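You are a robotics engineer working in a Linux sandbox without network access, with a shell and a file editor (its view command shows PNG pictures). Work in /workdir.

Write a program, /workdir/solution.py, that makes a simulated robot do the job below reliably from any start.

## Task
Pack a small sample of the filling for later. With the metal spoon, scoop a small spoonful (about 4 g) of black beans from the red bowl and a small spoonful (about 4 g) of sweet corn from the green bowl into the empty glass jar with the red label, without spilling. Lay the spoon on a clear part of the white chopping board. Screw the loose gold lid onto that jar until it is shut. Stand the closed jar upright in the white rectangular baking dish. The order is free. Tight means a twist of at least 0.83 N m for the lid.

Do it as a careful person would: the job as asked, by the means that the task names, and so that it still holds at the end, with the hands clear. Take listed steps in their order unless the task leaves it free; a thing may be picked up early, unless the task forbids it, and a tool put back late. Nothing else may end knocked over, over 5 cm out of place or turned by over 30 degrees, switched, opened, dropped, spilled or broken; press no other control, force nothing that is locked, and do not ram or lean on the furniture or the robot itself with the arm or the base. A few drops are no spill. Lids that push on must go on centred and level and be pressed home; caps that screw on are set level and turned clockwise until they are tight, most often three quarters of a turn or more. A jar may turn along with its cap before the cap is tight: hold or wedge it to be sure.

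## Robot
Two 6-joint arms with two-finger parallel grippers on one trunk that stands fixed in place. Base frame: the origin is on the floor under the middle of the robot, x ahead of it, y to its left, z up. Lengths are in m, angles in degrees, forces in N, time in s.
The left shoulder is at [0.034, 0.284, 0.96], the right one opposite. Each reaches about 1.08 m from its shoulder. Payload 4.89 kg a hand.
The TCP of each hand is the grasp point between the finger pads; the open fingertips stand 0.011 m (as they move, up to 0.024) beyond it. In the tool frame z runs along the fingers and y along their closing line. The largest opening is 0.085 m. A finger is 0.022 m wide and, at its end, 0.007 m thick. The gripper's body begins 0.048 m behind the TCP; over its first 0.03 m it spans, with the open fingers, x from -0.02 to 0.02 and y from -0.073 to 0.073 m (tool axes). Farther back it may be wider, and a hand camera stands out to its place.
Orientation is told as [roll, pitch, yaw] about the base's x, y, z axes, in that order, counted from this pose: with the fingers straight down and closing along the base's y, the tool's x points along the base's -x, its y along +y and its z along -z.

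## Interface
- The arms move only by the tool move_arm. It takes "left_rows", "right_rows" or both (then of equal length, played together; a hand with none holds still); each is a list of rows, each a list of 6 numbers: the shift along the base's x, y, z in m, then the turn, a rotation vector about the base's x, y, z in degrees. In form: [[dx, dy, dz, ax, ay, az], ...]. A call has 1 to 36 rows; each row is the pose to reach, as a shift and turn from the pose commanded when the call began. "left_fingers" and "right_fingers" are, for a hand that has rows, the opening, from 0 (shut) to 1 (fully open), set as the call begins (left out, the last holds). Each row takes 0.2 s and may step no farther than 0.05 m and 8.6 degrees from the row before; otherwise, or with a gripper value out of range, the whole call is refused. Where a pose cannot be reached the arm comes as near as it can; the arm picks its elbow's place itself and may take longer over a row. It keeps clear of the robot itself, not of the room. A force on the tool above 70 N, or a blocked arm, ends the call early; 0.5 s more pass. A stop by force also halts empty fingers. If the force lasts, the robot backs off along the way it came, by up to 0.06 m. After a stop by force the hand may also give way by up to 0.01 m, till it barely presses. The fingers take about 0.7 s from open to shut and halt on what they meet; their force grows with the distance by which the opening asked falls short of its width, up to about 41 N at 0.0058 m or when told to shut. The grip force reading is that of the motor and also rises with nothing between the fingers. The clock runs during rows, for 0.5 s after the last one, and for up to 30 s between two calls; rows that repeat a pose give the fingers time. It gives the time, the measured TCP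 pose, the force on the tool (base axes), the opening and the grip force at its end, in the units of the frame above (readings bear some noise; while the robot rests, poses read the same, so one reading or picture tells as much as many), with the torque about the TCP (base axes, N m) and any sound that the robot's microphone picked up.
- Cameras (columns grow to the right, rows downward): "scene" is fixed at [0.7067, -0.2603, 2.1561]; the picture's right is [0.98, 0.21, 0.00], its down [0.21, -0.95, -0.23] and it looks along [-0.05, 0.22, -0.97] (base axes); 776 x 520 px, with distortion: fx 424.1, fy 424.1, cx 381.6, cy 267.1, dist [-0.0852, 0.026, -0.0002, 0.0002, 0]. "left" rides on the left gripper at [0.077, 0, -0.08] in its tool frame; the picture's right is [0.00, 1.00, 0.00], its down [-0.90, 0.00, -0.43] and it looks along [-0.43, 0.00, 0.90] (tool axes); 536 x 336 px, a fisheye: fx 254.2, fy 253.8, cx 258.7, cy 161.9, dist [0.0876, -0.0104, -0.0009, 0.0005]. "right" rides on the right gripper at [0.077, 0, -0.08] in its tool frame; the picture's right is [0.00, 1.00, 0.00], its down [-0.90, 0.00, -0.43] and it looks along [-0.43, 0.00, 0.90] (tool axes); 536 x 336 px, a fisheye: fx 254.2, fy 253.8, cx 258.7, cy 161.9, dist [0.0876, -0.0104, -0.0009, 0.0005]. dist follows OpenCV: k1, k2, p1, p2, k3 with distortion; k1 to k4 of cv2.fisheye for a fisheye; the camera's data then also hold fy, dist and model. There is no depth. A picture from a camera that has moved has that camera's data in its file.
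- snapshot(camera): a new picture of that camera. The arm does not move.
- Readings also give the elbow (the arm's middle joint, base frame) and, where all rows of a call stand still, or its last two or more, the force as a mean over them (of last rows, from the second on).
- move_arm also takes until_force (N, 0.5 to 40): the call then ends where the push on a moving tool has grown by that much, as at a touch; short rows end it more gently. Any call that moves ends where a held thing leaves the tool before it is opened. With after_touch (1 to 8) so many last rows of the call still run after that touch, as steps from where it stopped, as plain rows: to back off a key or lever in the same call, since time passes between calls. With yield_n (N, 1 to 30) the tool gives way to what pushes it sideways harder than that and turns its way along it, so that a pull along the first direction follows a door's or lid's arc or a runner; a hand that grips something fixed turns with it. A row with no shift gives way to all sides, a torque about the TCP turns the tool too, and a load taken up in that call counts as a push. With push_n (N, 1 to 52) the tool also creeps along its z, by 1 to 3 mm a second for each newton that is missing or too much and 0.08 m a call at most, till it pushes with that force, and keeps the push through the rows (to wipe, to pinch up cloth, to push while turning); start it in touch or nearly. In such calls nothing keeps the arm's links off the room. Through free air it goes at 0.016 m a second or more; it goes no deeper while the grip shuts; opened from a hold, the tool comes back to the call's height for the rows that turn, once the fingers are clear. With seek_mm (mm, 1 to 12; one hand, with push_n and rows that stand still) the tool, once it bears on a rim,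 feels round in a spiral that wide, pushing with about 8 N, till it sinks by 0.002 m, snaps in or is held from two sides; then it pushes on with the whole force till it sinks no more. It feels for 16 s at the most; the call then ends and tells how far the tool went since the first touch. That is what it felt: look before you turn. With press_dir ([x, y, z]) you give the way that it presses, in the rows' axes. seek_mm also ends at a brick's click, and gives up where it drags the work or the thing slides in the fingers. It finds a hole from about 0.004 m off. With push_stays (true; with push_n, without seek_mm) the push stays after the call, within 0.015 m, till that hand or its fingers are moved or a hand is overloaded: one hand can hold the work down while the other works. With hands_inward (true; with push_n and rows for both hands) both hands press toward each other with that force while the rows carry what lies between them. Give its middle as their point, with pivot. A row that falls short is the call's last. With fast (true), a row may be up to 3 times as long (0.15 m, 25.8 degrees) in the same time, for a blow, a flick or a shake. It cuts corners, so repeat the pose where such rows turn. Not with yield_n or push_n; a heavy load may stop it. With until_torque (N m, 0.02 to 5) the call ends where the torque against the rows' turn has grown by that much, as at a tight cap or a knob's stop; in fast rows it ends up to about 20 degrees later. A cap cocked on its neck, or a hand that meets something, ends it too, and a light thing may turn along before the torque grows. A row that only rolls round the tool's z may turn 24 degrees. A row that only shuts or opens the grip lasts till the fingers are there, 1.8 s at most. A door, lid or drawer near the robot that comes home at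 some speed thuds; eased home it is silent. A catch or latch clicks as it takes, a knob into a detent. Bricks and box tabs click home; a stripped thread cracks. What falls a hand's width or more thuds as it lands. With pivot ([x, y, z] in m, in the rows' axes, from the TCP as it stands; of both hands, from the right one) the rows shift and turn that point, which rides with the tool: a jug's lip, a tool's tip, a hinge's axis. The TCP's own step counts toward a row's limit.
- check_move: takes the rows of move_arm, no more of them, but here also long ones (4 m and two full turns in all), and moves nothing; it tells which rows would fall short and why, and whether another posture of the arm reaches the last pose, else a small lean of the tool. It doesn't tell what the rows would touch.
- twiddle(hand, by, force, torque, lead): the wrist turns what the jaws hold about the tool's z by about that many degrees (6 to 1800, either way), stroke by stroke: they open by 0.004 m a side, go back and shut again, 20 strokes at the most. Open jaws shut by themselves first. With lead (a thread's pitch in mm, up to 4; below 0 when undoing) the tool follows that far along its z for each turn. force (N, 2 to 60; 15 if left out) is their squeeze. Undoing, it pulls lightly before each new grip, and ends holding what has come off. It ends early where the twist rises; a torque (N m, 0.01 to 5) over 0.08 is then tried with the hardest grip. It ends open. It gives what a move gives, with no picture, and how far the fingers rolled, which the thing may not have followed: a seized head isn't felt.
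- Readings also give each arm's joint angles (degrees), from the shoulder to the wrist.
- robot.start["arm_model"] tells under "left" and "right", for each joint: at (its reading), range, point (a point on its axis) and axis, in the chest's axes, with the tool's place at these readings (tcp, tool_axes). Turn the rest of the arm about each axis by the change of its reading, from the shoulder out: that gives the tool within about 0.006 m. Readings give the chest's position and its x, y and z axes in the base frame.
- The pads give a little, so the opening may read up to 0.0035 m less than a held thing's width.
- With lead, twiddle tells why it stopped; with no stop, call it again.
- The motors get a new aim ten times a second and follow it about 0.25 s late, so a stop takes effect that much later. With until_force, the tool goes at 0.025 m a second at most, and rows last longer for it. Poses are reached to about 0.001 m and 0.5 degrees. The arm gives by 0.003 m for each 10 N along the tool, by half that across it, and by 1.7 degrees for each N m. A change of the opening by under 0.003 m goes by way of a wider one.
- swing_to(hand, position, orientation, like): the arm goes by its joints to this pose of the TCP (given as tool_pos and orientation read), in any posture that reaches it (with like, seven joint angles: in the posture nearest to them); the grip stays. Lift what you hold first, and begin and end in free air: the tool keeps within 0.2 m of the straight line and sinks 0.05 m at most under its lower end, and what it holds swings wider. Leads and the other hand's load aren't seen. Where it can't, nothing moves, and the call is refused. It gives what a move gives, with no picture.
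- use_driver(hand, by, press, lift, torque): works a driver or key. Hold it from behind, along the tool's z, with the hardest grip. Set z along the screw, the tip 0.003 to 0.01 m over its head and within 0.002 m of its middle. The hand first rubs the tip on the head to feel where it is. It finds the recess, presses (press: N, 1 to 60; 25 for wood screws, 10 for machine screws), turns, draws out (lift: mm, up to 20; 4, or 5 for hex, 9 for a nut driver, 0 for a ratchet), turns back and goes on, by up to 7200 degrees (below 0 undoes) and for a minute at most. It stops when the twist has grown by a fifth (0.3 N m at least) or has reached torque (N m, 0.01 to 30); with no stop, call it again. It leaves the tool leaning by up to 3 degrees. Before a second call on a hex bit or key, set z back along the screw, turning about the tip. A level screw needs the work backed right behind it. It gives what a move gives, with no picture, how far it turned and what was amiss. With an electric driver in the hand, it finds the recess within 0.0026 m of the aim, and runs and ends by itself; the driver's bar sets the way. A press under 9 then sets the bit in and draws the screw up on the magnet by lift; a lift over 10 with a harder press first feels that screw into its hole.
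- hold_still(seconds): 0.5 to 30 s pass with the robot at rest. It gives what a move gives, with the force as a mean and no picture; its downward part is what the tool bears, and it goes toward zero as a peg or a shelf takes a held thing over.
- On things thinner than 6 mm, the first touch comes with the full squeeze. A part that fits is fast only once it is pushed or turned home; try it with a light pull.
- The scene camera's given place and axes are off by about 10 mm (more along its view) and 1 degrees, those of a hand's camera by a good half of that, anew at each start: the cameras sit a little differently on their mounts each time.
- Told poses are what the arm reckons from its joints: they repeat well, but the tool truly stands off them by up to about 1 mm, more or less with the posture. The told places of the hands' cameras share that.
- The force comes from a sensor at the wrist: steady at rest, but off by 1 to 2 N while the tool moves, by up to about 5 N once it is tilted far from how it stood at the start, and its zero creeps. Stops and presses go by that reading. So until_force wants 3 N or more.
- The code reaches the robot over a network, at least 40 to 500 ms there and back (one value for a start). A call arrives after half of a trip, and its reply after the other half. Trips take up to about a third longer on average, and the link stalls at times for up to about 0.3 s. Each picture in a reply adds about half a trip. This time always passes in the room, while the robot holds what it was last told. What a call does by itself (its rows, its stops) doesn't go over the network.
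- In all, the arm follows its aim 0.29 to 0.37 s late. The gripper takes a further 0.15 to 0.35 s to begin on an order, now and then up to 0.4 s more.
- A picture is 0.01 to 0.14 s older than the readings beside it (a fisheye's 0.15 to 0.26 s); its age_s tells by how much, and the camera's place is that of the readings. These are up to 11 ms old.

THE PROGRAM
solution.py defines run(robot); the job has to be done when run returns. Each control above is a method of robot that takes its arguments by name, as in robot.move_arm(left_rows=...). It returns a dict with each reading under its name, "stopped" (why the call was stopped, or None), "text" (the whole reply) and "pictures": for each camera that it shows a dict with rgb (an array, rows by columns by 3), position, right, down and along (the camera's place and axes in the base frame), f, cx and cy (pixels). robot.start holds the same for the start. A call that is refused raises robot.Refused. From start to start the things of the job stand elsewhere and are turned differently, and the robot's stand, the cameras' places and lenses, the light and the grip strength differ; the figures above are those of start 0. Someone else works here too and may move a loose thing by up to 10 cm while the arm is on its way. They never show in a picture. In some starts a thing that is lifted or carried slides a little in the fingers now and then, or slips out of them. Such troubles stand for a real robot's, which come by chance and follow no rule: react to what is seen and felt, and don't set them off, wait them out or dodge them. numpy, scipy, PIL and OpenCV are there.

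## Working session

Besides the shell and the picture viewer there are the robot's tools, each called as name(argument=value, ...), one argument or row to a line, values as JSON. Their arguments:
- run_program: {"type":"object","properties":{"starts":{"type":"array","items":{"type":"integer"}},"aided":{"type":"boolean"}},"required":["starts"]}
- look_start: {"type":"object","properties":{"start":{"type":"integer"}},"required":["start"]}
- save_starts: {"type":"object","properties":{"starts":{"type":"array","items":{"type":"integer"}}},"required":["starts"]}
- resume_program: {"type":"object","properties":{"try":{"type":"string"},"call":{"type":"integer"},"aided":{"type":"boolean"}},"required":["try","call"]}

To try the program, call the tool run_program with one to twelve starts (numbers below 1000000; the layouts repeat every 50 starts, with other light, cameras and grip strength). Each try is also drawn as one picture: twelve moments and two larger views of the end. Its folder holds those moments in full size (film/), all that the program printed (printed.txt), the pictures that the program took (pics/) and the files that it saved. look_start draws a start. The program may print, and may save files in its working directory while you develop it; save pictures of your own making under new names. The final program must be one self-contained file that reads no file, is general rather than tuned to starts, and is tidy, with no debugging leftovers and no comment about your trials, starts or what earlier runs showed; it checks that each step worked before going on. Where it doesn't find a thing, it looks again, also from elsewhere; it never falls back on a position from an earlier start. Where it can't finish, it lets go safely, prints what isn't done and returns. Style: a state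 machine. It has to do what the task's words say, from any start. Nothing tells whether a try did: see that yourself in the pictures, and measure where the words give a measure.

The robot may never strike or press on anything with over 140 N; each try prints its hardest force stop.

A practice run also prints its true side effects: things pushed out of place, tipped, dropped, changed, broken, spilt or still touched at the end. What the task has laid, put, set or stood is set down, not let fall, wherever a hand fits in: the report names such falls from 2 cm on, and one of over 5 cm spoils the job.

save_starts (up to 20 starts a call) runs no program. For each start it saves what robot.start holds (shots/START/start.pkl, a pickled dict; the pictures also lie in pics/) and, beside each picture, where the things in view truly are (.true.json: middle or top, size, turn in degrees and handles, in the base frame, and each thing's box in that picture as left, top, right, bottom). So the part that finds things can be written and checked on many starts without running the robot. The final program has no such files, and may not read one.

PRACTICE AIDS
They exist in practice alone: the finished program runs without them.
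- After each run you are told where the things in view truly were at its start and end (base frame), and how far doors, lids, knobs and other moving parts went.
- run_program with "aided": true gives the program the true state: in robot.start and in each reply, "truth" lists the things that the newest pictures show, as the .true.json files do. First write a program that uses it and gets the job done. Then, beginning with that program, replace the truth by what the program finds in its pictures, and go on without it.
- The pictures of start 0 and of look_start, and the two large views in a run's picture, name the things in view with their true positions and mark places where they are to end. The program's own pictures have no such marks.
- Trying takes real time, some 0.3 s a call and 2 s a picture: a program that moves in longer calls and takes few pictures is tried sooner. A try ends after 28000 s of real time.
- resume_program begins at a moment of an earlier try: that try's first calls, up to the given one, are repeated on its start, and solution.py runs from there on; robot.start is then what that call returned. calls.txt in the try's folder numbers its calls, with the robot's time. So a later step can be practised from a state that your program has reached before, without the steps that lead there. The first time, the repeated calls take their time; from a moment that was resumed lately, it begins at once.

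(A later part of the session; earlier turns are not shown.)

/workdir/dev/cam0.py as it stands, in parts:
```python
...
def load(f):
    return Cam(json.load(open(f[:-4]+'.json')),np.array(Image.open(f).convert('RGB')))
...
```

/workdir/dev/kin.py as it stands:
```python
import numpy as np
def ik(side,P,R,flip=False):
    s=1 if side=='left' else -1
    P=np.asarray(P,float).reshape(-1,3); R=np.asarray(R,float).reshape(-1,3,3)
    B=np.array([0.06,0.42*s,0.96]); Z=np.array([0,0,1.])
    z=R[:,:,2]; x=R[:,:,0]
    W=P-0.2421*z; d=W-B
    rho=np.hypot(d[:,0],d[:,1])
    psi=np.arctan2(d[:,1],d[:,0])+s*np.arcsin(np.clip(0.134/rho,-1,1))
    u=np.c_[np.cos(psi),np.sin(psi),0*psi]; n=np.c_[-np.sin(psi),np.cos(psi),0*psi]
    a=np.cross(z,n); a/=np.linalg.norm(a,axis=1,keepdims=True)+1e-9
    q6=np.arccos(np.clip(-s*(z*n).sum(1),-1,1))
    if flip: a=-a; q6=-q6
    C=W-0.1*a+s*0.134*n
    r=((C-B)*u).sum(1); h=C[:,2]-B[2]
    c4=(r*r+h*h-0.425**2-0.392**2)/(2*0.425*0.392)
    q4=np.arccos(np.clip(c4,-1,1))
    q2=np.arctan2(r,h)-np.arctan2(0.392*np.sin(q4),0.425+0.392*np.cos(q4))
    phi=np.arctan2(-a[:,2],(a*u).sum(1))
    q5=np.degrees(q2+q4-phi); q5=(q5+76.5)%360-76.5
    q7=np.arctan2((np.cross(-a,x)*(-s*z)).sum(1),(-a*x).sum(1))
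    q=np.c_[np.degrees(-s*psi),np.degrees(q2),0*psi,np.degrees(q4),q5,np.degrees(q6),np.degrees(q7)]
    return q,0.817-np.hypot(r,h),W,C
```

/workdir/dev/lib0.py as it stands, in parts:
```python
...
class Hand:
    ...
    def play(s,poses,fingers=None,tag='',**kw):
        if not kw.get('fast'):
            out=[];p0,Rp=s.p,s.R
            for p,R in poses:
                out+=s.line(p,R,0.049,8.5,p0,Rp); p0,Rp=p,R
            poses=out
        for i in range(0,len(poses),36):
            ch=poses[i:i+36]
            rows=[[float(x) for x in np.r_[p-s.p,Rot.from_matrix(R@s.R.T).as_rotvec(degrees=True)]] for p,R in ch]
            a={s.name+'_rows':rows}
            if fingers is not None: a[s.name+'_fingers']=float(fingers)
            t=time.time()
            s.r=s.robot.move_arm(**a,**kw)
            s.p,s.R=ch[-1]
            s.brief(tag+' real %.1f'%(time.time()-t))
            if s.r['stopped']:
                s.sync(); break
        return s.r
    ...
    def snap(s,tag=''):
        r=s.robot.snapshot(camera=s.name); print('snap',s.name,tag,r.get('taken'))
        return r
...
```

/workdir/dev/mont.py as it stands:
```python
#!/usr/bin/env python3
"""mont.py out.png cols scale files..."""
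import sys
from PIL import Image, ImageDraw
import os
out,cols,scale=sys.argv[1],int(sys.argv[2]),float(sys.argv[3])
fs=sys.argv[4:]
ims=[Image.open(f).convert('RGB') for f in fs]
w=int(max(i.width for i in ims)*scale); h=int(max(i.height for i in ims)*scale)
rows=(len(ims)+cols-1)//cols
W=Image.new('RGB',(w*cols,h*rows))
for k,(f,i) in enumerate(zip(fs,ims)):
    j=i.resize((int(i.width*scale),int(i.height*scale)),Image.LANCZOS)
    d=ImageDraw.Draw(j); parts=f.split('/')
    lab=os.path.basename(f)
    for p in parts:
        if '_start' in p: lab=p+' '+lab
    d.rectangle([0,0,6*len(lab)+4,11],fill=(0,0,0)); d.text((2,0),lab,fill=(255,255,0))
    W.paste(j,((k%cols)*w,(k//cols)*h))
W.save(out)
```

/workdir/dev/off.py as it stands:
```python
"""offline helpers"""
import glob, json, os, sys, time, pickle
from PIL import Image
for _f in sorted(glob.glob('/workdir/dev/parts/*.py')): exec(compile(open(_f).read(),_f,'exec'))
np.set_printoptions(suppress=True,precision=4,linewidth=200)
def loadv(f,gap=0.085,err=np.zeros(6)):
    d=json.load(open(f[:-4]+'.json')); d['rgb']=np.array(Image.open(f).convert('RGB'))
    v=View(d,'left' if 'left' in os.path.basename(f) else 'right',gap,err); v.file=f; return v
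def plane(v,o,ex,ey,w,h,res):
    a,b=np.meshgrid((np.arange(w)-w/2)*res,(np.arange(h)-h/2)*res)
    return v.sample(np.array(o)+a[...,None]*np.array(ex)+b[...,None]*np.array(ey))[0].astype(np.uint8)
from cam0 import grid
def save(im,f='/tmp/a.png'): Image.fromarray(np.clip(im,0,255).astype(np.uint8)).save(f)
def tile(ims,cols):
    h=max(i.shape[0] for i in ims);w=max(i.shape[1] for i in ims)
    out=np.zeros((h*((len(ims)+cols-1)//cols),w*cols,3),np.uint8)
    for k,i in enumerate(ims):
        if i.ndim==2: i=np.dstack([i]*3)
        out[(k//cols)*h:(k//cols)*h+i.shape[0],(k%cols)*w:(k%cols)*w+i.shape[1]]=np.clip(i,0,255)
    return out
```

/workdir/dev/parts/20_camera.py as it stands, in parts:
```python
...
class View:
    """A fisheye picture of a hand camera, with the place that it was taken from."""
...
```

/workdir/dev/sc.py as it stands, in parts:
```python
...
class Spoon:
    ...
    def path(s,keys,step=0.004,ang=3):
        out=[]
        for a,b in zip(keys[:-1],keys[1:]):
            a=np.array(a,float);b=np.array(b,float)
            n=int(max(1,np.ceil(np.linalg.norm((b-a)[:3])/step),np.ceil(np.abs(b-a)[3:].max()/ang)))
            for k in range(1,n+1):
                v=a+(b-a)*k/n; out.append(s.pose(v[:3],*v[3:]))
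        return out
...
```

View /tmp/a.png

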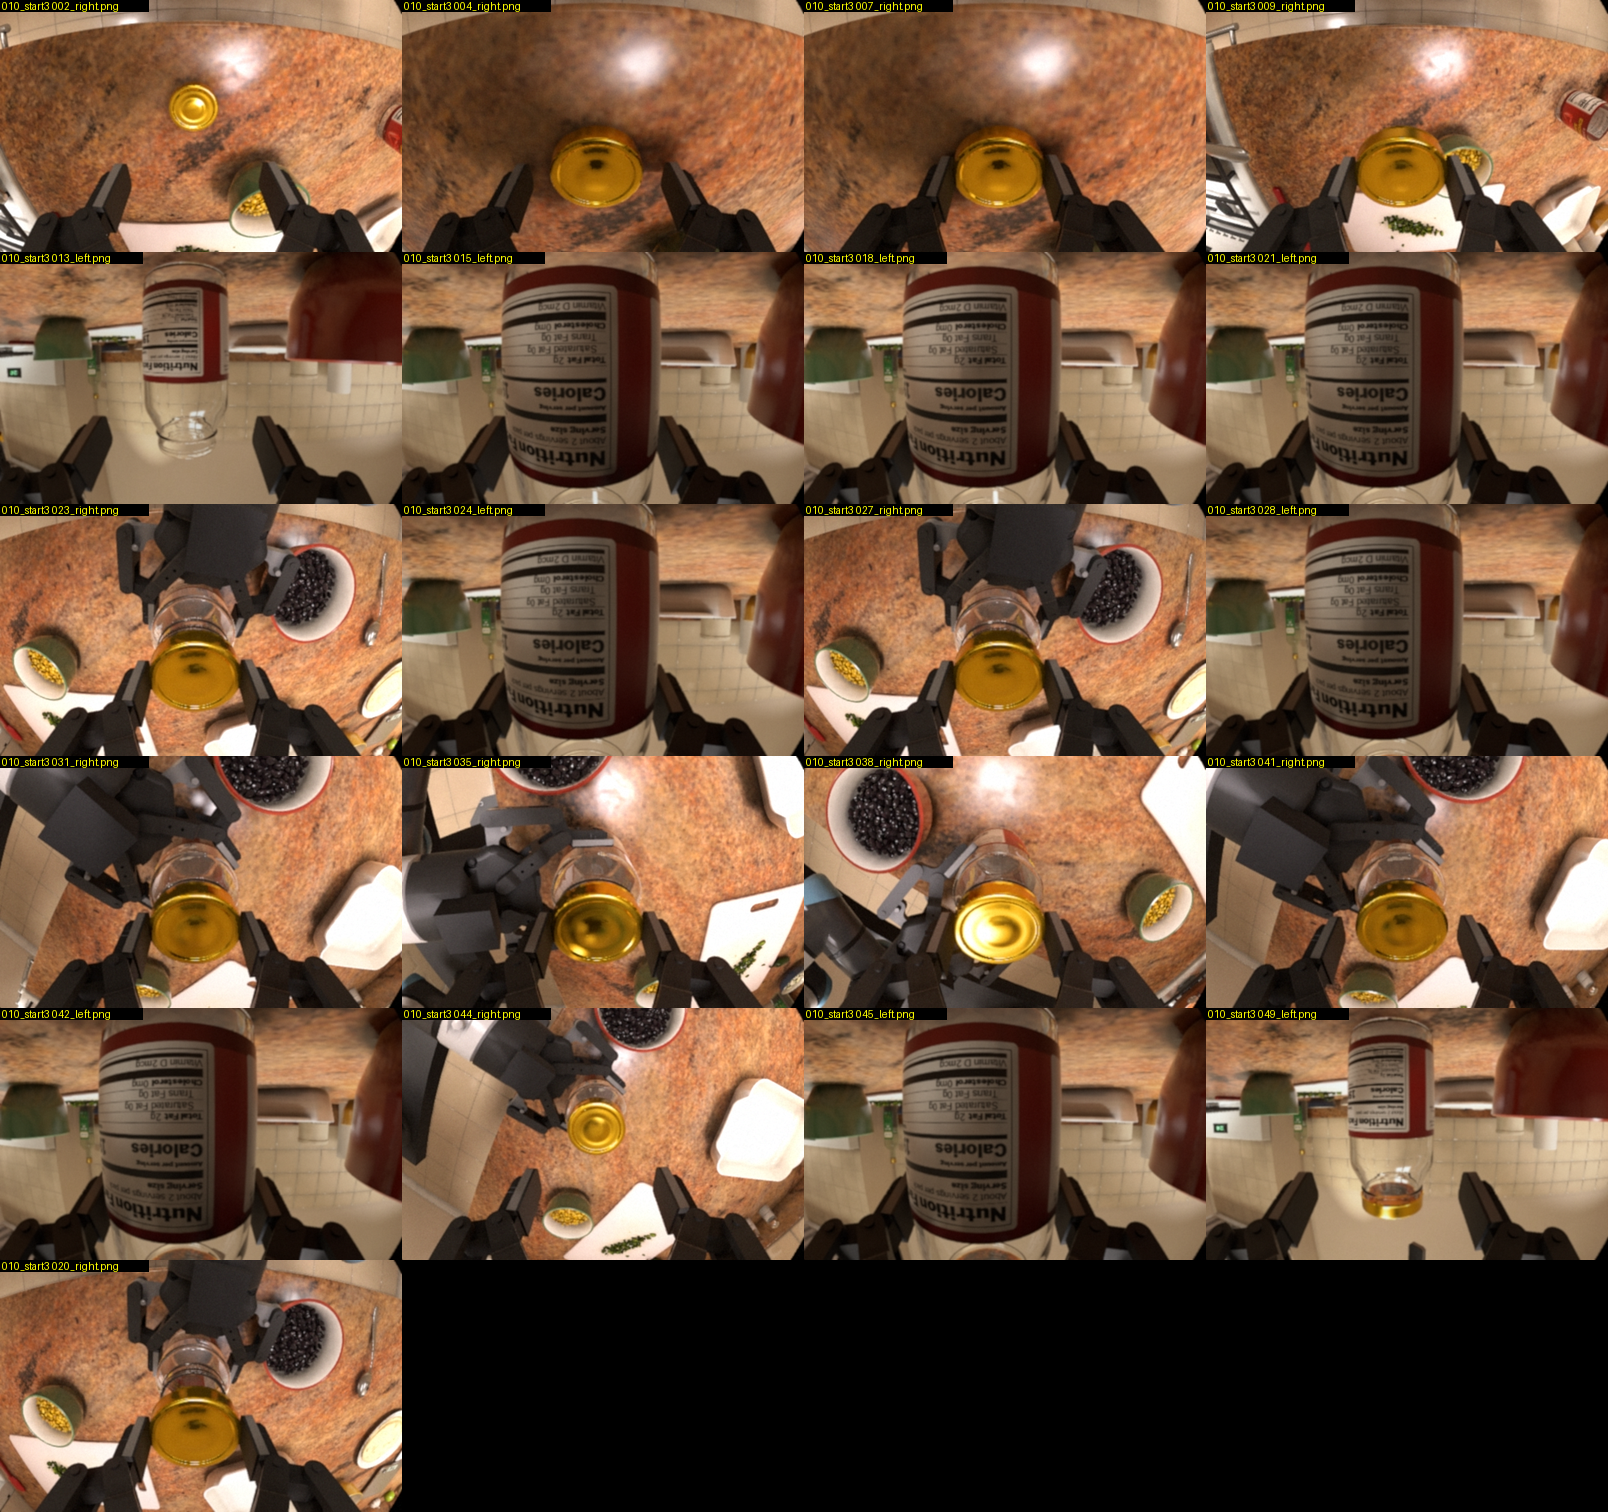

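```bash
cd /workdir; python3 - <<'E'
import pickle,glob
s=pickle.load(open('shots/3/start.pkl','rb'))
print(s.keys()); print(s['arm_model']['left'])
for k in range(20):
    s=pickle.load(open(f'shots/{k}/start.pkl','rb')); print(k,s['chest position'],s['left_tool_pos'],s['right_tool_pos'],s['left_orientation'])
E
python3 dev/mont.py /tmp/a.png 3 0.75 shots/{0,4,7,9,12,16}/pics/*scene.png
```

```text
dict_keys(['stopped', 'text', 't', 'left_tool_pos', 'left_orientation', 'left_force', 'left_ft_torque', 'left_finger_gap', 'left_finger_force', 'left_joint angles', 'left_elbow', 'right_tool_pos', 'right_orientation', 'right_force', 'right_ft_torque', 'right_finger_gap', 'right_finger_force', 'right_joint angles', 'right_elbow', 'chest position', 'chest axes', 'pictures', 'arm_model'])
{'at': [20.71, -12.37, 0.0, 76.57, 64.14, 90.02, 20.76], 'range': [[-170.0, 170.0], [-95.0, 112.0], [0.0, 0.0], [2.0, 164.0], [-66.0, 273.0], [-170.0, 170.0], [-175.0, 175.0]], 'point': [[0.06, 0.42, 0.0], [0.0112, 0.2909, 0.0], [0.0112, 0.2909, 0.0], [-0.0276, 0.4457, 0.4151], [0.3025, 0.3208, 0.5857], [0.2576, 0.2021, 0.5857], [0.351, 0.1668, 0.4856]], 'axis': [[0.0, 0.0, -1.0], [0.3536, 0.9354, 0.0], [0.0, 0.0, 0.0], [0.3536, 0.9354, 0.0], [-0.3536, -0.9354, 0.0], [0.9354, -0.3536, -0.0011], [0.0009, -0.0007, 1.0]], 'slides': [False, False, False, False, False, False, False], 'tcp': [0.3509, 0.1669, 0.3436], 'tool_axes': [[-1.0, -0.0009, 0.0009], [-0.0009, 1.0, 0.0007], [-0.0009, 0.0007, -1.0]]}
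0 [0.0, 0.0001, 0.96] [0.4234, 0.2133, 1.2525] [0.3494, -0.1672, 1.3012] [-0.1, 0.0, 0.1]
1 [-0.0001, 0.0, 0.96] [0.3715, 0.112, 1.2754] [0.5065, -0.2399, 1.2259] [0.0, 0.0, 0.0]
2 [-0.0001, -0.0, 0.9602] [0.4047, 0.2468, 1.2644] [0.3755, -0.0982, 1.2998] [0.0, 0.0, 0.0]
3 [-0.0001, 0.0, 0.96] [0.3509, 0.1669, 1.3035] [0.3576, -0.1512, 1.2714] [0.0, 0.1, 0.1]
4 [-0.0002, -0.0001, 0.96] [0.4241, 0.2133, 1.2462] [0.3718, -0.1113, 1.2409] [0.0, 0.1, 0.0]
5 [-0.0002, -0.0001, 0.9601] [0.4414, 0.1736, 1.217] [0.3576, -0.1505, 1.3051] [0.0, 0.0, 0.0]
6 [-0.0001, -0.0, 0.9599] [0.431, 0.1974, 1.2675] [0.4479, -0.1564, 1.237] [-0.1, 0.1, 0.0]
7 [0.0001, 0.0, 0.96] [0.4575, 0.1254, 1.2258] [0.4645, -0.3137, 1.2733] [0.0, 0.0, 0.0]
8 [0.0001, 0.0002, 0.96] [0.4918, 0.2692, 1.239] [0.4422, -0.1713, 1.2548] [0.0, 0.0, 0.0]
9 [0.0002, 0.0001, 0.9601] [0.4252, 0.2111, 1.2638] [0.4569, -0.1276, 1.2042] [0.1, -0.1, 0.0]
10 [0.0001, 0.0001, 0.96] [0.4792, 0.2906, 1.204] [0.4525, -0.1418, 1.2071] [0.0, 0.0, 0.0]
11 [-0.0001, 0.0001, 0.96] [0.3599, 0.1455, 1.2908] [0.5169, -0.2174, 1.2039] [0.0, 0.0, 0.0]
12 [-0.0, -0.0, 0.96] [0.411, 0.237, 1.2794] [0.4569, -0.1253, 1.2165] [0.0, 0.0, 0.0]
13 [0.0, -0.0, 0.9601] [0.3718, 0.1099, 1.2882] [0.3657, -0.131, 1.2999] [0.0, 0.0, 0.0]
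14 [-0.0, 0.0001, 0.9601] [0.4392, 0.1787, 1.2519] [0.5444, -0.3206, 1.2072] [0.0, -0.1, -0.1]
15 [-0.0001, -0.0002, 0.9599] [0.3585, 0.1468, 1.2958] [0.446, -0.1605, 1.2489] [0.0, -0.1, -0.1]
16 [0.0001, 0.0001, 0.9598] [0.3667, 0.1268, 1.261] [0.4879, -0.2763, 1.2436] [-0.1, -0.1, -0.1]
17 [-0.0, 0.0002, 0.9599] [0.4461, 0.1603, 1.2477] [0.3483, -0.1711, 1.3059] [0.0, 0.0, 0.0]
18 [0.0001, 0.0, 0.9601] [0.3451, 0.1764, 1.289] [0.4546, -0.134, 1.205] [0.0, -0.1, 0.0]
19 [-0.0001, 0.0, 0.9599] [0.3696, 0.1176, 1.2657] [0.4503, -0.1495, 1.2244] [0.0, 0.0, 0.0]
```

View /tmp/a.png

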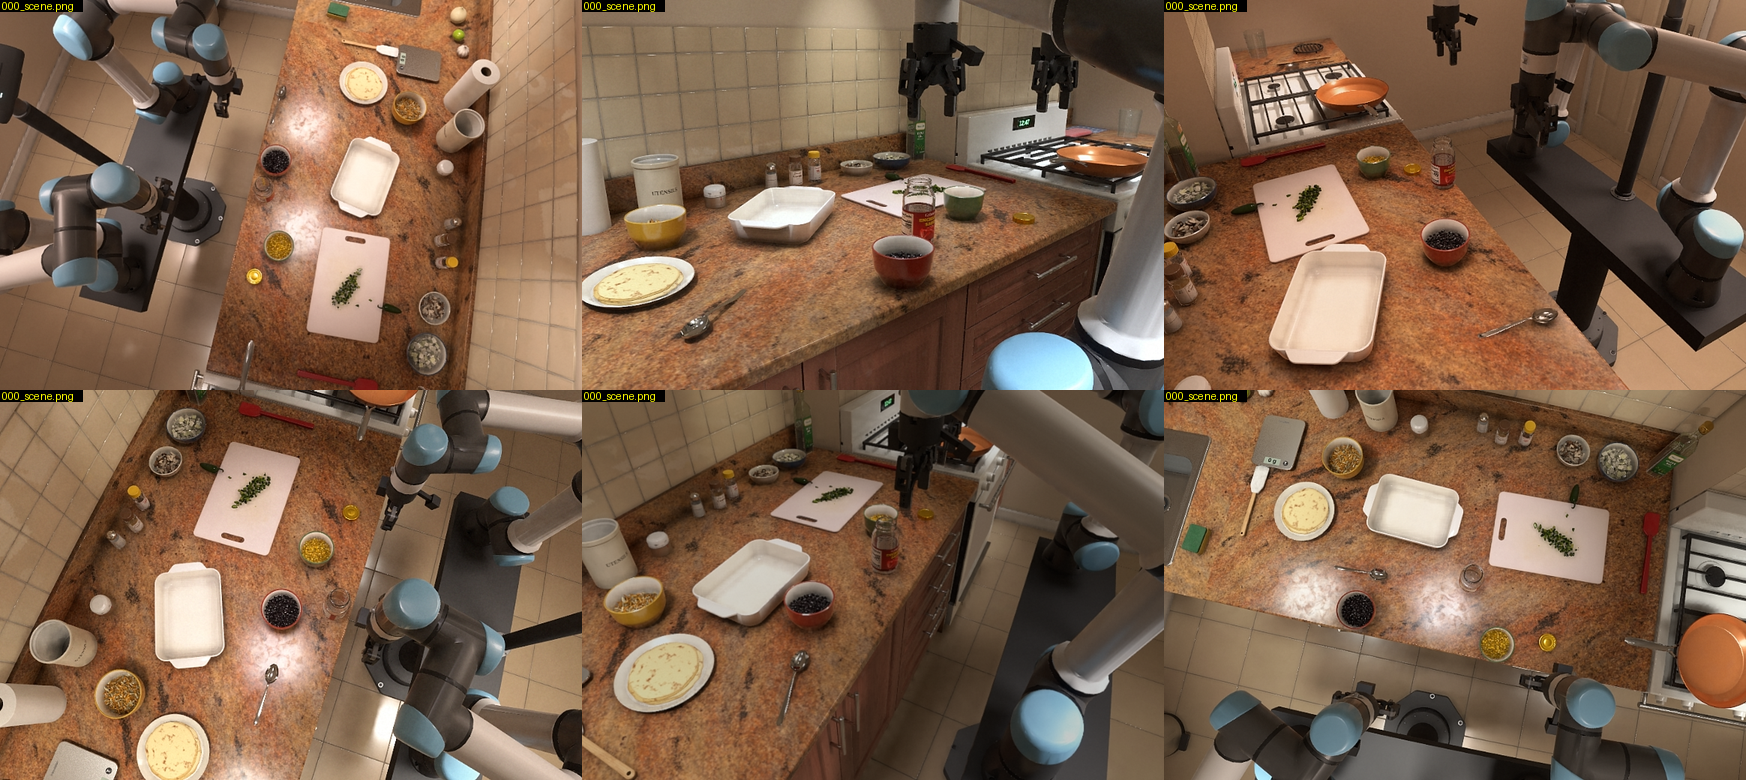

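```bash
cd /workdir; cat > dev/parts/10_head.py <<'E'
"""Spoon beans and corn into a jar, lay the spoon on the board, shut the jar, stand it in the dish.

The job is a state machine (class Job).  Both hand cameras calibrate themselves on the
pattern of the counter; every thing is found in their pictures and looked at again just
before it is used.  The left hand picks the spoon up and passes it to the right hand,
which scoops, pours and lays it down.  The left hand holds the jar while the right hand
screws the lid on.  Lengths are in m, angles in degrees, forces in N, masses in g.
A pose is a 4 x 4 matrix in the base frame.
"""
import itertools

import cv2
import numpy as np
from scipy import ndimage
from scipy.optimize import least_squares, minimize
from scipy.spatial.transform import Rotation, Slerp

UP = np.array([0.0, 0.0, 1.0])
FINGERS_DOWN = np.diag([-1.0, 1.0, -1.0])


class Trouble(Exception):
    """A step cannot be done as things stand."""


class OutOfReach(Trouble):
    """No pose or route keeps within the joints' ranges and clear of the room."""


class Slipped(Trouble):
    """What a hand held has left it."""


# ---------------------------------------------------------------- geometry

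def frame(position=(0.0, 0.0, 0.0), axes=np.eye(3)):
    pose = np.eye(4)
    pose[:3, :3], pose[:3, 3] = axes, position
    return pose


def spot(pose):
    return pose[..., :3, 3]


def placed(pose, points):
    """Points that are given in the axes of a pose (or of many), in the base frame."""
    return np.asarray(points) @ pose[..., :3, :3].swapaxes(-1, -2) + spot(pose)[..., None, :]


def shifted(pose, shift):
    return frame(shift) @ pose


def raised(pose, height):
    return shifted(pose, height * UP)


def drawn_back(pose, distance):
    return pose @ frame((0.0, 0.0, -distance))


def attitude(yaw, pitch=0.0, roll=0.0):
    """Axes whose x heads along yaw and dips by pitch, rolled about that x."""
    return Rotation.from_euler("ZYX", [yaw, pitch, roll], degrees=True).as_matrix()


def aim(yaw, dip, roll=0.0):
    """Tool axes: the fingers head along yaw and dip; with no roll the camera is on top."""
    return attitude(yaw, dip, roll) @ np.array([[0.0, 0.0, 1.0], [0.0, -1.0, 0.0], [1.0, 0.0, 0.0]])


def heading(yaw):
    return np.array([np.cos(np.radians(yaw)), np.sin(np.radians(yaw)), 0.0])


def bearing(vector):
    return float(np.degrees(np.arctan2(vector[1], vector[0])))


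def wrap(degrees):
    return (degrees + 180.0) % 360.0 - 180.0


def at_height(xy, z):
    return np.array([xy[0], xy[1], z], float)


def apart(a, b):
    """Distance between two places as seen from above."""
    return float(np.hypot(a[0] - b[0], a[1] - b[1]))


def strides(poses):
    """Lengths and turns of the steps between successive poses."""
    poses = np.asarray(poses)
    cosine = (np.einsum("nij,nij->n", poses[1:, :3, :3], poses[:-1, :3, :3]) - 1) / 2
    return np.linalg.norm(np.diff(spot(poses), axis=0), axis=1), np.degrees(np.arccos(np.clip(cosine, -1, 1)))


def between(poses, marks, wanted):
    """Poses at the wanted marks, along a way that passes the given poses at their marks."""
    poses, wanted = np.asarray(poses), np.clip(wanted, marks[0], marks[-1])
    result = np.tile(np.eye(4), (len(wanted), 1, 1))
    result[:, :3, :3] = Slerp(marks, Rotation.from_matrix(poses[:, :3, :3]))(wanted).as_matrix()
    result[:, :3, 3] = np.column_stack([np.interp(wanted, marks, values) for values in spot(poses).T])
    return result


def paced(poses, step, swing):
    """Marks that count the steps along a way, where a step may be that long and turn that far."""
    lengths, turns = strides(poses)
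    return np.r_[0.0, np.cumsum(np.maximum(lengths / step, turns / swing) + 1e-6)]


def subdivided(poses, step=0.015, swing=6.0):
    marks = paced(poses, step, swing)
    return between(poses, marks, np.union1d(marks, np.arange(0.0, marks[-1])))


E
cat > dev/parts/30_arm.py <<'E'
# ---------------------------------------------------------------- arms

UPPER_ARM, FOREARM, WRIST_OFFSET, WRIST_LINK, HAND_LENGTH = 0.425, 0.392, 0.134, 0.1, 0.2421
JOINT_RANGES = np.array([(-165, 165), (-90, 107), (17, 160), (-61, 268), (14, 166), (-173, 173)])
WIDEST_GAP = 0.085
CAMERA = np.array([0.077, 0.0, -0.08])
PAD_MIDDLE = 0.011

# Paces: how far the tool may go and turn in one row.
BRISK, STEADY, GENTLE, CREEP = (0.045, 8.0), (0.022, 6.0), (0.008, 4.0), (0.003, 2.0)


def fingertip(gap):
    """How far the fingertips stand beyond the TCP."""
    return float(np.interp(gap, [0.03, 0.05, 0.064, 0.075, WIDEST_GAP], [0.024, 0.022, 0.0195, 0.016, 0.011]))


def gripper_balls(gap):
    """Balls (x, y, z, radius in the tool's axes) that cover the gripper and its camera."""
    tip, side = fingertip(gap), gap / 2
    finger = [(0, side + 0.006, tip - 0.01, 0.011), (0, side + 0.007, tip - 0.028, 0.012),
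              (0, side + 0.01, tip - 0.052, 0.017), (0, 0.043 + 0.12 * gap, -0.07, 0.02)]
    middle = [(0, 0, -0.076, 0.03), (0, 0, -0.112, 0.04), (0, 0, -0.15, 0.04), (0, 0, -0.195, 0.042),
              (0.082, 0, -0.098, 0.022), (0.055, 0, -0.115, 0.016), (-0.04, 0, -0.1, 0.028)]
    return np.array(finger + [(x, -y, z, radius) for x, y, z, radius in finger] + middle)


def balls_at(poses, balls):
    centres = placed(poses, balls[:, :3])
    return np.concatenate([centres, np.broadcast_to(balls[:, 3:], centres.shape[:-1] + (1,))], -1)


def gaps_between(balls, others):
    """For each set of balls, its least distance from the other balls."""
    offsets = balls[..., :, None, :3] - others[:, :3]
    return (np.linalg.norm(offsets, axis=-1) - balls[..., :, None, 3] - others[:, 3]).min(axis=(-1, -2))


class Link:
    """The line to the robot: makes the calls and keeps the newest readings."""

    def __init__(self, robot):
        self.robot, self.readings = robot, robot.start

    def call(self, control, **arguments):
        try:
            reply = getattr(self.robot, control)(**arguments)
        except self.robot.Refused as refusal:
            raise Trouble(f"{control} was refused: {refusal}") from refusal
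        self.readings = {**self.readings, **reply}
        return reply


class Arm:
    """One arm: its readings, its kinematics and its moves."""

    def __init__(self, link, name, room):
        self.link, self.name, self.room = link, name, room
        self.side = 1 if name == "left" else -1
        start = link.robot.start
        self.base = np.array(start["chest position"]) + start["arm_model"][name]["point"][0]
        self.partner = None
        self.mount_error = np.zeros(6)
        self.held, self.hold = None, None

    def reading(self, what):
        return np.array(self.link.readings[f"{self.name}_{what}"], float)

    @property
    def pose(self):
        turned = Rotation.from_euler("xyz", self.reading("orientation"), degrees=True)
        return frame(self.reading("tool_pos"), turned.as_matrix() @ FINGERS_DOWN)

    @property
    def gap(self):
        return float(self.reading("finger_gap"))

    def take(self, thing, hold):
        """Note that the thing rides in the hand; hold is its pose in the tool's axes."""
        self.held, self.hold, thing.carrier = thing, hold, self

    def part_with_held(self):
        thing = self.held
        thing.rest, thing.carrier = thing.pose, None
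        self.held = self.hold = None

    def carrying(self, thing_poses):
        """The tool's poses that bring the held thing to these."""
        return np.asarray(thing_poses) @ np.linalg.inv(self.hold)

    # -- planning

    def posture(self, poses):
        """Joint angles for these poses of the tool, and balls that cover the arm's links."""
        along, camera_side = poses[:, :3, 2], poses[:, :3, 0]
        wrist = spot(poses) - HAND_LENGTH * along
        offset = wrist - self.base
        span = np.maximum(np.hypot(offset[:, 0], offset[:, 1]), WRIST_OFFSET)
        pan = np.arctan2(offset[:, 1], offset[:, 0]) + self.side * np.arcsin(WRIST_OFFSET / span)
        ahead = np.column_stack([np.cos(pan), np.sin(pan), 0 * pan])
        inward = self.side * np.cross(ahead, UP)
        link = self.side * np.cross(inward, along)
        link /= np.linalg.norm(link, axis=1, keepdims=True) + 1e-9
        knuckle = wrist - WRIST_LINK * link
        forearm_end = knuckle - WRIST_OFFSET * inward
        out, high = ((forearm_end - self.base) * ahead).sum(1), forearm_end[:, 2] - self.base[2]
        bend = np.arccos(np.clip((out ** 2 + high ** 2 - UPPER_ARM ** 2 - FOREARM ** 2)
                                 / (2 * UPPER_ARM * FOREARM), -1, 1))
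        lean = np.arctan2(out, high) - np.arctan2(FOREARM * np.sin(bend), UPPER_ARM + FOREARM * np.cos(bend))
        nod = lean + bend + np.arctan2(link[:, 2], (link * ahead).sum(1))
        swivel = np.arccos(np.clip((along * inward).sum(1), -1, 1))
        roll = np.arctan2(self.side * (np.cross(link, camera_side) * along).sum(1), -(link * camera_side).sum(1))
        joints = np.degrees(np.column_stack([-self.side * pan, lean, bend, nod, swivel, roll]))
        joints[:, 3] = (joints[:, 3] + 76.5) % 360 - 76.5
        elbow = self.base + UPPER_ARM * (np.sin(lean)[:, None] * ahead + np.cos(lean)[:, None] * UP)
        tubes = [(wrist + 0.015 * link, knuckle - 0.015 * link, 4, 0.045),
                 (knuckle, forearm_end - 0.015 * inward, 4, 0.048), (forearm_end, elbow, 8, 0.05),
                 (elbow, elbow + 0.15 * inward, 3, 0.07),
                 (elbow + 0.138 * inward, self.base + 0.138 * inward, 6, 0.06)]
        balls = [np.column_stack([a + share * (b - a), np.full(len(a), radius)])
                 for a, b, count, radius in tubes for share in np.linspace(0, 1, count)]
        return joints, np.stack(balls, 1)

    def balls(self, poses=None, gap=None, laden=True):
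        """Balls that cover the arm, the gripper and what it holds, at each of these poses."""
        poses = self.pose[None] if poses is None else np.asarray(poses)
        parts = [self.posture(poses)[1], balls_at(poses, gripper_balls(self.gap if gap is None else gap))]
        if laden and self.held:
            parts.append(balls_at(poses @ self.hold, self.held.balls))
        return np.concatenate(parts, 1)

    def leeway(self, poses, gap=None, laden=True, ignore=(), beside=None):
        """For each pose: the clearance from the room and from the balls beside it, if any.

        Beyond the joints' ranges it is negative.
        """
        poses = np.asarray(poses)
        balls = self.balls(poses, gap, laden)
        joints = self.posture(poses)[0]
        slack = np.minimum(joints - JOINT_RANGES[:, 0], JOINT_RANGES[:, 1] - joints).min(1)
        clearance = self.room.clearance(balls, ignore)
        if beside is not None:
            clearance = np.minimum(clearance, gaps_between(balls, beside) - 0.01)
        return np.where(slack < 0, -1.0, np.minimum(clearance, 0.015 + 0.002 * slack))

    def continuous(self, poses):
        return np.abs(np.diff(self.posture(np.asarray(poses))[0], axis=0)).max(initial=0) < 60

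    def effort(self, pose):
        """The farthest that a joint has to turn on the way to this pose."""
        return float(np.ptp(self.posture(np.array([self.pose, pose]))[0], axis=0).max())

    def best(self, ways, need=0.004, enough=0.03, penalties=None, **checks):
        """Index of the way (a list of poses) with the most leeway for the least effort."""
        scores = []
        for way, penalty in zip(ways, np.zeros(len(ways)) if penalties is None else penalties):
            room = self.leeway(way, **checks).min()
            usable = room >= need and self.continuous(subdivided(way, 0.1, 15) if len(way) > 1 else way)
            scores.append(min(room, enough) - 3e-5 * self.effort(way[0]) - penalty if usable else -np.inf)
        if not np.isfinite(max(scores, default=-np.inf)):
            raise OutOfReach(f"the {self.name} hand finds no pose with room enough")
        return int(np.argmax(scores))

    def route(self, goal, beside=None, need=0.015):
        """A way to the goal, over or round what stands between."""
        start = self.pose
        checks = dict(beside=beside)
        need = min(need, *(self.leeway([start, goal], **checks) - 0.003))
        turn = goal[:3, :3] @ start[:3, :3].T
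        twist = np.degrees(np.arctan2(turn[1, 0] - turn[0, 1], turn[0, 0] + turn[1, 1]))
        shares = np.linspace(0, 1, 25)
        arch = np.minimum(1, 4 * np.minimum(shares, 1 - shares))[:, None]
        pulls = [np.zeros(3), np.array([-0.12, 0, 0]), np.array([-0.06, 0.2 * self.side, 0])]
        levels = [0.0] + [min(start[2, 3], goal[2, 3]) + lift for lift in (0.03, 0.06, 0.1, 0.15, 0.22)]
        options = []
        for yaw, level, pull in itertools.product((twist, twist - np.copysign(360, twist)), levels, pulls):
            first, last = (raised(pose, max(0.0, level - pose[2, 3])) for pose in (start, goal))
            last[:3, :3] = attitude(-yaw) @ last[:3, :3]
            middle = between([first, last], [0, 1], shares)
            middle[:, :3, :3] = Rotation.from_rotvec(np.outer(shares, UP * yaw), True).as_matrix() @ middle[:, :3, :3]
            middle[:, :3, 3] += arch * pull
            way = np.concatenate([[start], middle, [goal]])
            options.append((paced(way, 0.03, 8.0)[-1], way))
        for _, way in sorted(options, key=lambda option: option[0]):
            fine = subdivided(way)
            if self.continuous(fine) and self.leeway(fine, **checks).min() >= max(need, -0.02):
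                return way
        raise OutOfReach(f"the {self.name} hand finds no clear route")

    # -- moving

    def send(self, poses, opening=None, **options):
        """One call through these poses; tells why it was stopped, if it was."""
        start = self.pose
        turns = Rotation.from_matrix(poses[:, :3, :3] @ start[:3, :3].T).as_rotvec(degrees=True)
        options[f"{self.name}_rows"] = np.hstack([spot(poses) - spot(start), turns]).tolist()
        if opening is not None:
            options[f"{self.name}_fingers"] = float(opening)
        stopped = self.link.call("move_arm", **options)["stopped"]
        if self.held and self.gap < self.held.thinnest:
            thing = self.held
            self.part_with_held()
            raise Slipped(f"the {thing.name} has left the {self.name} hand")
        return stopped

    def follow(self, way, pace=BRISK, **options):
        """Go through the poses, easing in and out; tells whether a touch or a twist ended the move."""
        way = np.concatenate([[self.pose], way])
        marks = paced(way, *pace)
        legs = np.linspace(0, marks[-1], int(np.ceil(marks[-1] / 31)) + 1)
        for begin, end in zip(legs, legs[1:]):
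            rows = np.arange(int(np.ceil(end - begin)) + 2)
            speeds = np.minimum(1, np.minimum(rows + 1, len(rows) - rows) / 3)
            speeds = speeds if speeds.sum() >= end - begin else np.ones(len(rows))
            poses = between(way, marks, begin + (end - begin) * np.cumsum(speeds) / speeds.sum())
            stopped = self.send(poses, **options)
            if stopped and "as much as was asked" in stopped:
                return True
            if stopped:
                raise Trouble(f"the {self.name} arm was stopped: {stopped}")
        return False

    def go(self, goal, pace=BRISK, **options):
        """Travel to the goal by a clear route; the other arm makes way if it has to."""
        try:
            way = self.route(goal, self.partner.balls()[0])
            if self.leeway([goal], beside=self.partner.balls()[0])[0] < min(0.01, self.leeway([goal])[0]):
                raise OutOfReach("the other arm is in the way")
        except OutOfReach:
            self.route(goal)
            self.partner.rest()
            way = self.route(goal, self.partner.balls()[0])
        self.follow(way, pace, **options)
        if np.linalg.norm(spot(self.pose) - spot(goal)) > 0.008:
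            raise Trouble(f"the {self.name} arm fell short of its goal")

    def rest(self):
        """Withdraw to the arm's own side, keeping what it holds level."""
        place = at_height(self.base + (0.33, 0.06 * self.side, 0.0), self.room.counter + 0.33)
        ways = [[frame(place, attitude(yaw) @ self.pose[:3, :3])] for yaw in range(-180, 180, 15)]
        goal = ways[self.best(ways)][0]
        self.follow(self.route(goal, self.partner.balls()[0]), STEADY if self.held else BRISK)

    def grip(self, gap):
        """Set the fingers and wait for them."""
        self.send(self.pose[None], gap / WIDEST_GAP)

    def look(self):
        picture = self.link.call("snapshot", camera=self.name)["pictures"][self.name]
        view = View(picture, self.name, self.gap, self.mount_error)
        view.hide(np.concatenate([self.partner.balls()[0], self.posture(self.pose[None])[1][0]]))
        return view

    def viewpoints(self, target, distance, elevation, offside=18.0, yaws=range(0, 360, 15)):
        """Tool poses whose camera sees the target from that far and high, offside of the fingers."""
        poses = []
        for yaw in yaws:
            axes = aim(yaw, elevation - offside)
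            poses.append(frame(target - distance * attitude(yaw, elevation)[:, 0] - axes @ CAMERA, axes))
        return poses


E
cat > dev/parts/25_things.py <<'E'
# ---------------------------------------------------------------- things

class Thing:
    """A thing on the counter or in a hand.  Its axes begin at the middle of its foot."""

    name = ""
    blocks = ()         # upright rounded boxes: half length, half width, rounding, height
    thinnest = 0.0      # a grip narrower than this has lost it

    def __init__(self):
        self.rest, self.carrier = None, None

    @property
    def pose(self):
        return self.carrier.pose @ self.carrier.hold if self.carrier else self.rest

    @property
    def place(self):
        return spot(self.pose)

    @property
    def yaw(self):
        return bearing(self.pose[:3, 0])


class Bowl(Thing):
    def __init__(self, name, radius, height):
        super().__init__()
        self.name, self.radius, self.height = name, radius, height
        self.blocks = [(0, 0, radius, height)]


class Jar(Thing):
    name, radius, height, mouth = "jar", 0.038, 0.158, 0.023
    blocks = [(0, 0, radius, 0.125), (0, 0, 0.031, 0.163)]
    balls = np.array([(0, 0, z, radius) for z in (0.038, 0.08, 0.125)]
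                     + [(*(0.026 * heading(yaw)[:2]), 0.012, 0.012) for yaw in range(0, 360, 45)])
    thinnest = 0.045


class Lid(Thing):
    name, radius, height = "lid", 0.0305, 0.0145
    blocks = [(0, 0, radius, height)]
    balls = np.array([(*(0.023 * heading(yaw)[:2]), 0.008, 0.008) for yaw in range(0, 360, 45)])
    thinnest = 0.04


class Spoon(Thing):
    name = "spoon"
    blocks = [(0.08, 0.004, 0.015, 0.018)]
    balls = np.array([(-0.04, 0, 0.007, 0.007), (-0.01, 0, 0.012, 0.007), (0.02, 0, 0.016, 0.007),
                      (0.052, 0, 0.016, 0.016), (0.078, 0, 0.016, 0.016)])
    thinnest = 0.003


class Board(Thing):
    name, height = "board", 0.009
    blocks = [(0.19, 0.126, 0.01, height)]


class Dish(Thing):
    name, height, floor = "dish", 0.06, 0.006
    blocks = [(0.115, 0.08, 0.025, height), (0.15, 0.04, 0.015, height)]


class Room:
    """The counter and what is known to stand on it."""

    def __init__(self, counter):
        self.counter = counter
        self.beans, self.corn = Bowl("bean bowl", 0.062, 0.074), Bowl("corn bowl", 0.056, 0.072)
        self.jar, self.lid, self.spoon, self.board, self.dish = Jar(), Lid(), Spoon(), Board(), Dish()
        self.things = [self.beans, self.corn, self.jar, self.lid, self.spoon, self.board, self.dish]

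    def clearance(self, balls, ignore=()):
        """For each set of balls, its least distance from the counter and the things that stand there."""
        centres = balls[..., :3]
        least = centres[..., 2] - self.counter
        for thing in self.things:
            if thing.rest is None or thing.carrier or thing in ignore:
                continue
            local = (centres - thing.place) @ thing.pose[:3, :3]
            for half_length, half_width, rounding, height in thing.blocks:
                beyond = np.maximum(np.abs(local[..., :2]) - (half_length, half_width), 0)
                aside, above = np.hypot(beyond[..., 0], beyond[..., 1]) - rounding, local[..., 2] - height
                outside = np.hypot(np.maximum(aside, 0), np.maximum(above, 0))
                least = np.minimum(least, outside + np.minimum(np.maximum(aside, above), 0))
        return (least - balls[..., 3]).min(-1)


E
cat >> dev/off.py <<'E'
NAMES={'bean bowl':'beans','corn bowl':'corn','sauce jar':'jar','lid':'lid','spoon':'spoon','chopping board':'board','dish':'dish'}
def true_things(s):
    T={}
    for f in glob.glob(f'/workdir/shots/{s%50}/pics/*.true.json'):
        for t in json.load(open(f))['things']: T[NAMES[t['name']]]=frame(at_height(t.get('centre') or t['top'],0.91),attitude(t['yaw']))
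    if 'lid' not in T: T['lid']=frame(spot(T['board'])+[-0.36,-0.03,0],attitude(-90))
    return T
class FakeRobot:
    """kinematic stand-in"""
    class Refused(Exception): pass
    def __init__(s,k):
        s.start=pickle.load(open(f'/workdir/shots/{k}/start.pkl','rb')); s.r=dict(s.start); s.rows=0; s.calls=0
    def move_arm(s,**a):
        for n in('left','right'):
            if n+'_rows' in a:
                rows=np.array(a[n+'_rows']); s.rows+=len(rows); s.calls+=1; assert len(rows)<=36,len(rows)
                P=np.array([np.eye(4)]+[frame(r[:3],Rotation.from_rotvec(r[3:],True).as_matrix()) for r in rows]); l,t=strides(P)
                assert l.max()<=0.05 and t.max()<=8.6,(l,t)
                s.r[n+'_tool_pos']=np.array(s.r[n+'_tool_pos'])+rows[-1,:3]
                s.r[n+'_orientation']=(Rotation.from_rotvec(rows[-1,3:],True)*Rotation.from_euler('xyz',s.r[n+'_orientation'],True)).as_euler('xyz',True)
                if n+'_fingers' in a: s.r[n+'_finger_gap']=a[n+'_fingers']*0.085
        return dict(s.r)
def fake(k):
    room=Room(0.91); link=Link(FakeRobot(k)); L,R=Arm(link,'left',room),Arm(link,'right',room); L.partner,R.partner=R,L
    for n,p in true_things(k).items(): getattr(room,n).rest=p
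    return room,L,R
E
cat > /tmp/t1.py <<'E'
import sys; sys.path.insert(0,'/workdir/dev')
exec(open('/workdir/dev/off.py').read())
import kin
room,L,R=fake(3)
for A in (L,R):
    print(A.posture(A.pose[None])[0], A.reading('joint angles'))
    P=np.array([frame((0.6,0.05,1.1),aim(y,d,r)) for y,d,r in((30,40,10),(-60,70,180),(100,95,0))])
    print(A.posture(P)[0]); print(kin.ik(A.name,spot(P),P[:,:3,:3])[0])
TIP=frame((0.0945,0,0.014))
def hold(g): return np.linalg.inv(frame((-0.078,0,0.003),aim(0,g))@frame((0,0,-PAD_MIDDLE)))
for k in range(20):
    room,L,R=fake(k); out=f'{k:2d} d={apart(room.jar.place,R.base):.3f} '
    for g in (15,20,25,30):
        R.take(room.spoon,hold(g))
        res=[]
        for top in (65,70):
            ways=[R.carrying([frame(at_height(room.jar.place+heading(y)*u,z),attitude(y,p))@np.linalg.inv(TIP) for u,z,p in((0.012,1.095,15),(0.012,1.063,38),(0.008,1.05,top))]) for y in range(0,360,10)]
            res.append(sum(R.leeway(w,gap=0.012,laden=False).min()>0.01 for w in ways))
        for b in (room.beans,room.corn):
            ways=[R.carrying([frame(at_height(b.place+heading(y)*u,z),attitude(y,p))@np.linalg.inv(TIP) for u,z,p in((0.025,1.03,12),(0.04,0.96,25),(-0.003,0.935,56),(0,0.968,70))]) for y in range(0,360,10)]
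            res.append(sum(R.leeway(w,gap=0.012,laden=False).min()>0.01 for w in ways))
        out+=f'| g{g} '+' '.join(f'{x:2d}' for x in res)
    R.part_with_held()
    print(out,'| screw',R.leeway([frame(at_height(room.jar.place,1.11),aim(200,90))],gap=0.06).round(3))
E
python3 /tmp/t1.py
```

```text
Traceback (most recent call last):
  File "/tmp/t1.py", line 2, in <module>
    exec(open('/workdir/dev/off.py').read())
    ~~~~^^^^^^^^^^^^^^^^^^^^^^^^^^^^^^^^^^^^
  File "<string>", line 4, in <module>
  File "/workdir/dev/parts/25_things.py", line 33, in <module>
    class Jar(Thing):
  File "/workdir/dev/parts/25_things.py", line 36, in Jar
    balls = np.array([(0, 0, z, radius) for z in (0.038, 0.08, 0.125)]
                                ^^^^^^
NameError: name 'radius' is not defined
```

```bash
cd /workdir; sed -i 's/(0, 0, z, radius) for z in (0.038/(0, 0, z, 0.038) for z in (0.038/' dev/parts/25_things.py; python3 /tmp/t1.py
```

```text
[[ 20.6604 -12.3562  76.5567  64.107   89.9646  20.7604]] [ 20.7 -12.4   0.   76.6  64.1  90.   20.8]
[[  37.7055   17.8168   94.7121  136.8572  135.1357 -132.5328]
 [  17.553    11.4145   89.6206  116.0685   76.6539  -40.6781]
 [  20.9802   18.506    75.3474   96.4319   85.7147  -58.9233]]
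[[  37.7115   17.8077   -0.       94.7231  136.8536  135.1382 -132.525 ]
 [  17.5561   11.4029   -0.       89.6349  116.0719   76.6547  -40.6751]
 [  20.9835   18.4941   -0.       75.3634   96.4363   85.7149  -58.92  ]]
[[ 22.4444 -12.1563  81.5605  69.481   89.8153  22.5445]] [ 22.4 -12.2   0.   81.6  69.5  89.8  22.5]
[[  30.33     15.2118  103.9637  169.175    90.2528 -169.7879]
 [  36.8817   33.1551   54.4984   85.1564  109.8498   97.3187]
 [  31.8347   31.7011   54.9586   84.796    94.6405  111.9102]]
[[  30.3356   15.2029    0.      103.9754  169.1778   90.2571 -169.7843]
 [  36.8864   33.1438    0.       54.5161   85.161   109.8496   97.3237]
 [  31.8389   31.6888    0.       54.9779   84.8026   94.6404  111.9144]]
 0 d=0.673 | g15  0  0  0  0| g20  0  0  0  0| g25  0  0  0  0| g30  0  0  0  0 | screw [-0.01]
 1 d=0.722 | g15  0  0  0  0| g20  0  0  0  0| g25  0  0  0  0| g30  0  0  0  0 | screw [-0.01]
 2 d=0.764 | g15  0  0  0  0| g20  0  0  0  0| g25  0  0  0  0| g30  0  0  0  0 | screw [-0.01]
 3 d=0.701 | g15  0  0  0  0| g20  0  0  0  0| g25  0  0  0  0| g30  0  0  0  0 | screw [-0.01]
 4 d=0.719 | g15  0  0  0  0| g20  0  0  0  0| g25  0  0  0  0| g30  0  0  0  0 | screw [-0.01]
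 5 d=0.791 | g15  0  0  0  0| g20  0  0  0  0| g25  0  0  0  0| g30  0  0  0  0 | screw [-0.018]
 6 d=0.725 | g15  0  0  0  0| g20  0  0  0  0| g25  0  0  0  0| g30  0  0  0  0 | screw [-0.01]
 7 d=0.529 | g15  0  0  0  0| g20  0  0  0  0| g25  0  0  0  0| g30  0  0  0  0 | screw [-0.01]
 8 d=0.469 | g15  0  0  0  0| g20  0  0  0  0| g25  0  0  0  0| g30  0  0  0  0 | screw [-0.03]
 9 d=0.682 | g15  0  0  0  0| g20  0  0  0  0| g25  0  0  0  0| g30  0  0  0  0 | screw [-0.01]
10 d=0.819 | g15  0  0  0  0| g20  0  0  0  0| g25  0  0  0  0| g30  0  0  0  0 | screw [-1.]
11 d=0.767 | g15  0  0  0  0| g20  0  0  0  0| g25  0  0  0  0| g30  0  0  0  0 | screw [-0.01]
12 d=0.672 | g15  0  0  0  0| g20  0  0  0  0| g25  0  0  0  0| g30  0  0  0  0 | screw [-0.01]
13 d=0.690 | g15  0  0  0  0| g20  0  0  0  0| g25  0  0  0  0| g30  0  0  0  0 | screw [-0.01]
14 d=0.649 | g15  0  0  0  0| g20  0  0  0  0| g25  0  0  0  0| g30  0  0  0  0 | screw [-0.01]
15 d=0.650 | g15  0  0  0  0| g20  0  0  0  0| g25  0  0  0  0| g30  0  0  0  0 | screw [-0.01]
16 d=0.779 | g15  0  0  0  0| g20  0  0  0  0| g25  0  0  0  0| g30  0  0  0  0 | screw [-0.01]
17 d=0.583 | g15  0  0  0  0| g20  0  0  0  0| g25  0  0  0  0| g30  0  0  0  0 | screw [-0.01]
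18 d=0.762 | g15  0  0  0  0| g20  0  0  0  0| g25  0  0  0  0| g30  0  0  0  0 | screw [-0.01]
19 d=0.816 | g15  0  0  0  0| g20  0  0  0  0| g25  0  0  0  0| g30  0  0  0  0 | screw [-0.01]
```

```bash
cd /workdir; python3 - <<'E'
f='dev/parts/30_arm.py'; s=open(f).read()
s=s.replace("(elbow + 0.138 * inward, self.base + 0.138 * inward, 6, 0.06)]","(elbow + 0.138 * inward, (elbow + self.base) / 2 + 0.138 * inward, 4, 0.06)]")
open(f,'w').write(s)
E
python3 /tmp/t1.py | tail -20
```

```text
 0 d=0.673 | g15 18 18 10 15| g20 18 18 11 15| g25 18 18 11 15| g30 19 19 11 16 | screw [0.016]
 1 d=0.722 | g15 17 17  7 14| g20 17 17  7 14| g25 18 18  6 15| g30 18 18  0 16 | screw [0.016]
 2 d=0.764 | g15 16 14  0 16| g20 14 13  0 17| g25 14 10  0 17| g30 14  0  0 17 | screw [0.016]
 3 d=0.701 | g15 18 18 10 17| g20 18 18  9 17| g25 18 18  9 18| g30 18 18  9 18 | screw [0.016]
 4 d=0.719 | g15 17 17 12 18| g20 17 17 12 18| g25 17 16 12 18| g30 18 17 12 18 | screw [0.016]
 5 d=0.791 | g15 12 10  4 22| g20 10  6  0 22| g25  9  0  0 23| g30  4  0  0 24 | screw [-0.018]
 6 d=0.725 | g15 16 16  9 17| g20 16 16  9 17| g25 16 16 10 17| g30 16 16 10 20 | screw [0.016]
 7 d=0.529 | g15 23 23 15 13| g20 23 23 15 15| g25 24 24 16 17| g30 25 25 15 17 | screw [0.016]
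 8 d=0.469 | g15 25 25  0 14| g20 27 27  0 14| g25 27 27  0 15| g30 29 29  0 15 | screw [-0.03]
 9 d=0.682 | g15 18 18  8 15| g20 18 18  6 15| g25 19 19  3 15| g30 19 19  0 15 | screw [0.016]
10 d=0.819 | g15  9  5  0 17| g20  8  0  0 17| g25  2  0  0 17| g30  0  0  0 17 | screw [-1.]
11 d=0.767 | g15 14 12  4 19| g20 14 12  2 19| g25 13  8  0 19| g30 12  0  0 19 | screw [0.016]
12 d=0.672 | g15 18 18  0 13| g20 18 18  0 14| g25 18 18  0 14| g30 19 19  0 14 | screw [0.016]
13 d=0.690 | g15 16 16  6 16| g20 17 17  4 16| g25 18 18  1 16| g30 18 18  0 17 | screw [0.016]
14 d=0.649 | g15 19 19  2 12| g20 19 19  0 13| g25 19 19  0 13| g30 20 20  0 13 | screw [0.016]
15 d=0.650 | g15 19 19  8 15| g20 19 19  8 16| g25 19 18  6 16| g30 19 18  0 16 | screw [0.016]
16 d=0.779 | g15 14 12  6 23| g20 13 10  0 24| g25 12  0  0 25| g30 10  0  0 25 | screw [0.005]
17 d=0.583 | g15 20 20 18 16| g20 20 20 18 16| g25 21 21 19 16| g30 21 21 19 17 | screw [-0.01]
18 d=0.762 | g15 15 14  5 22| g20 15 13  0 22| g25 15 12  0 22| g30 14  0  0 23 | screw [0.016]
19 d=0.816 | g15 10  6 14 17| g20  8  0 14 17| g25  4  0 14 17| g30  0  0 14 18 | screw [0.016]
```

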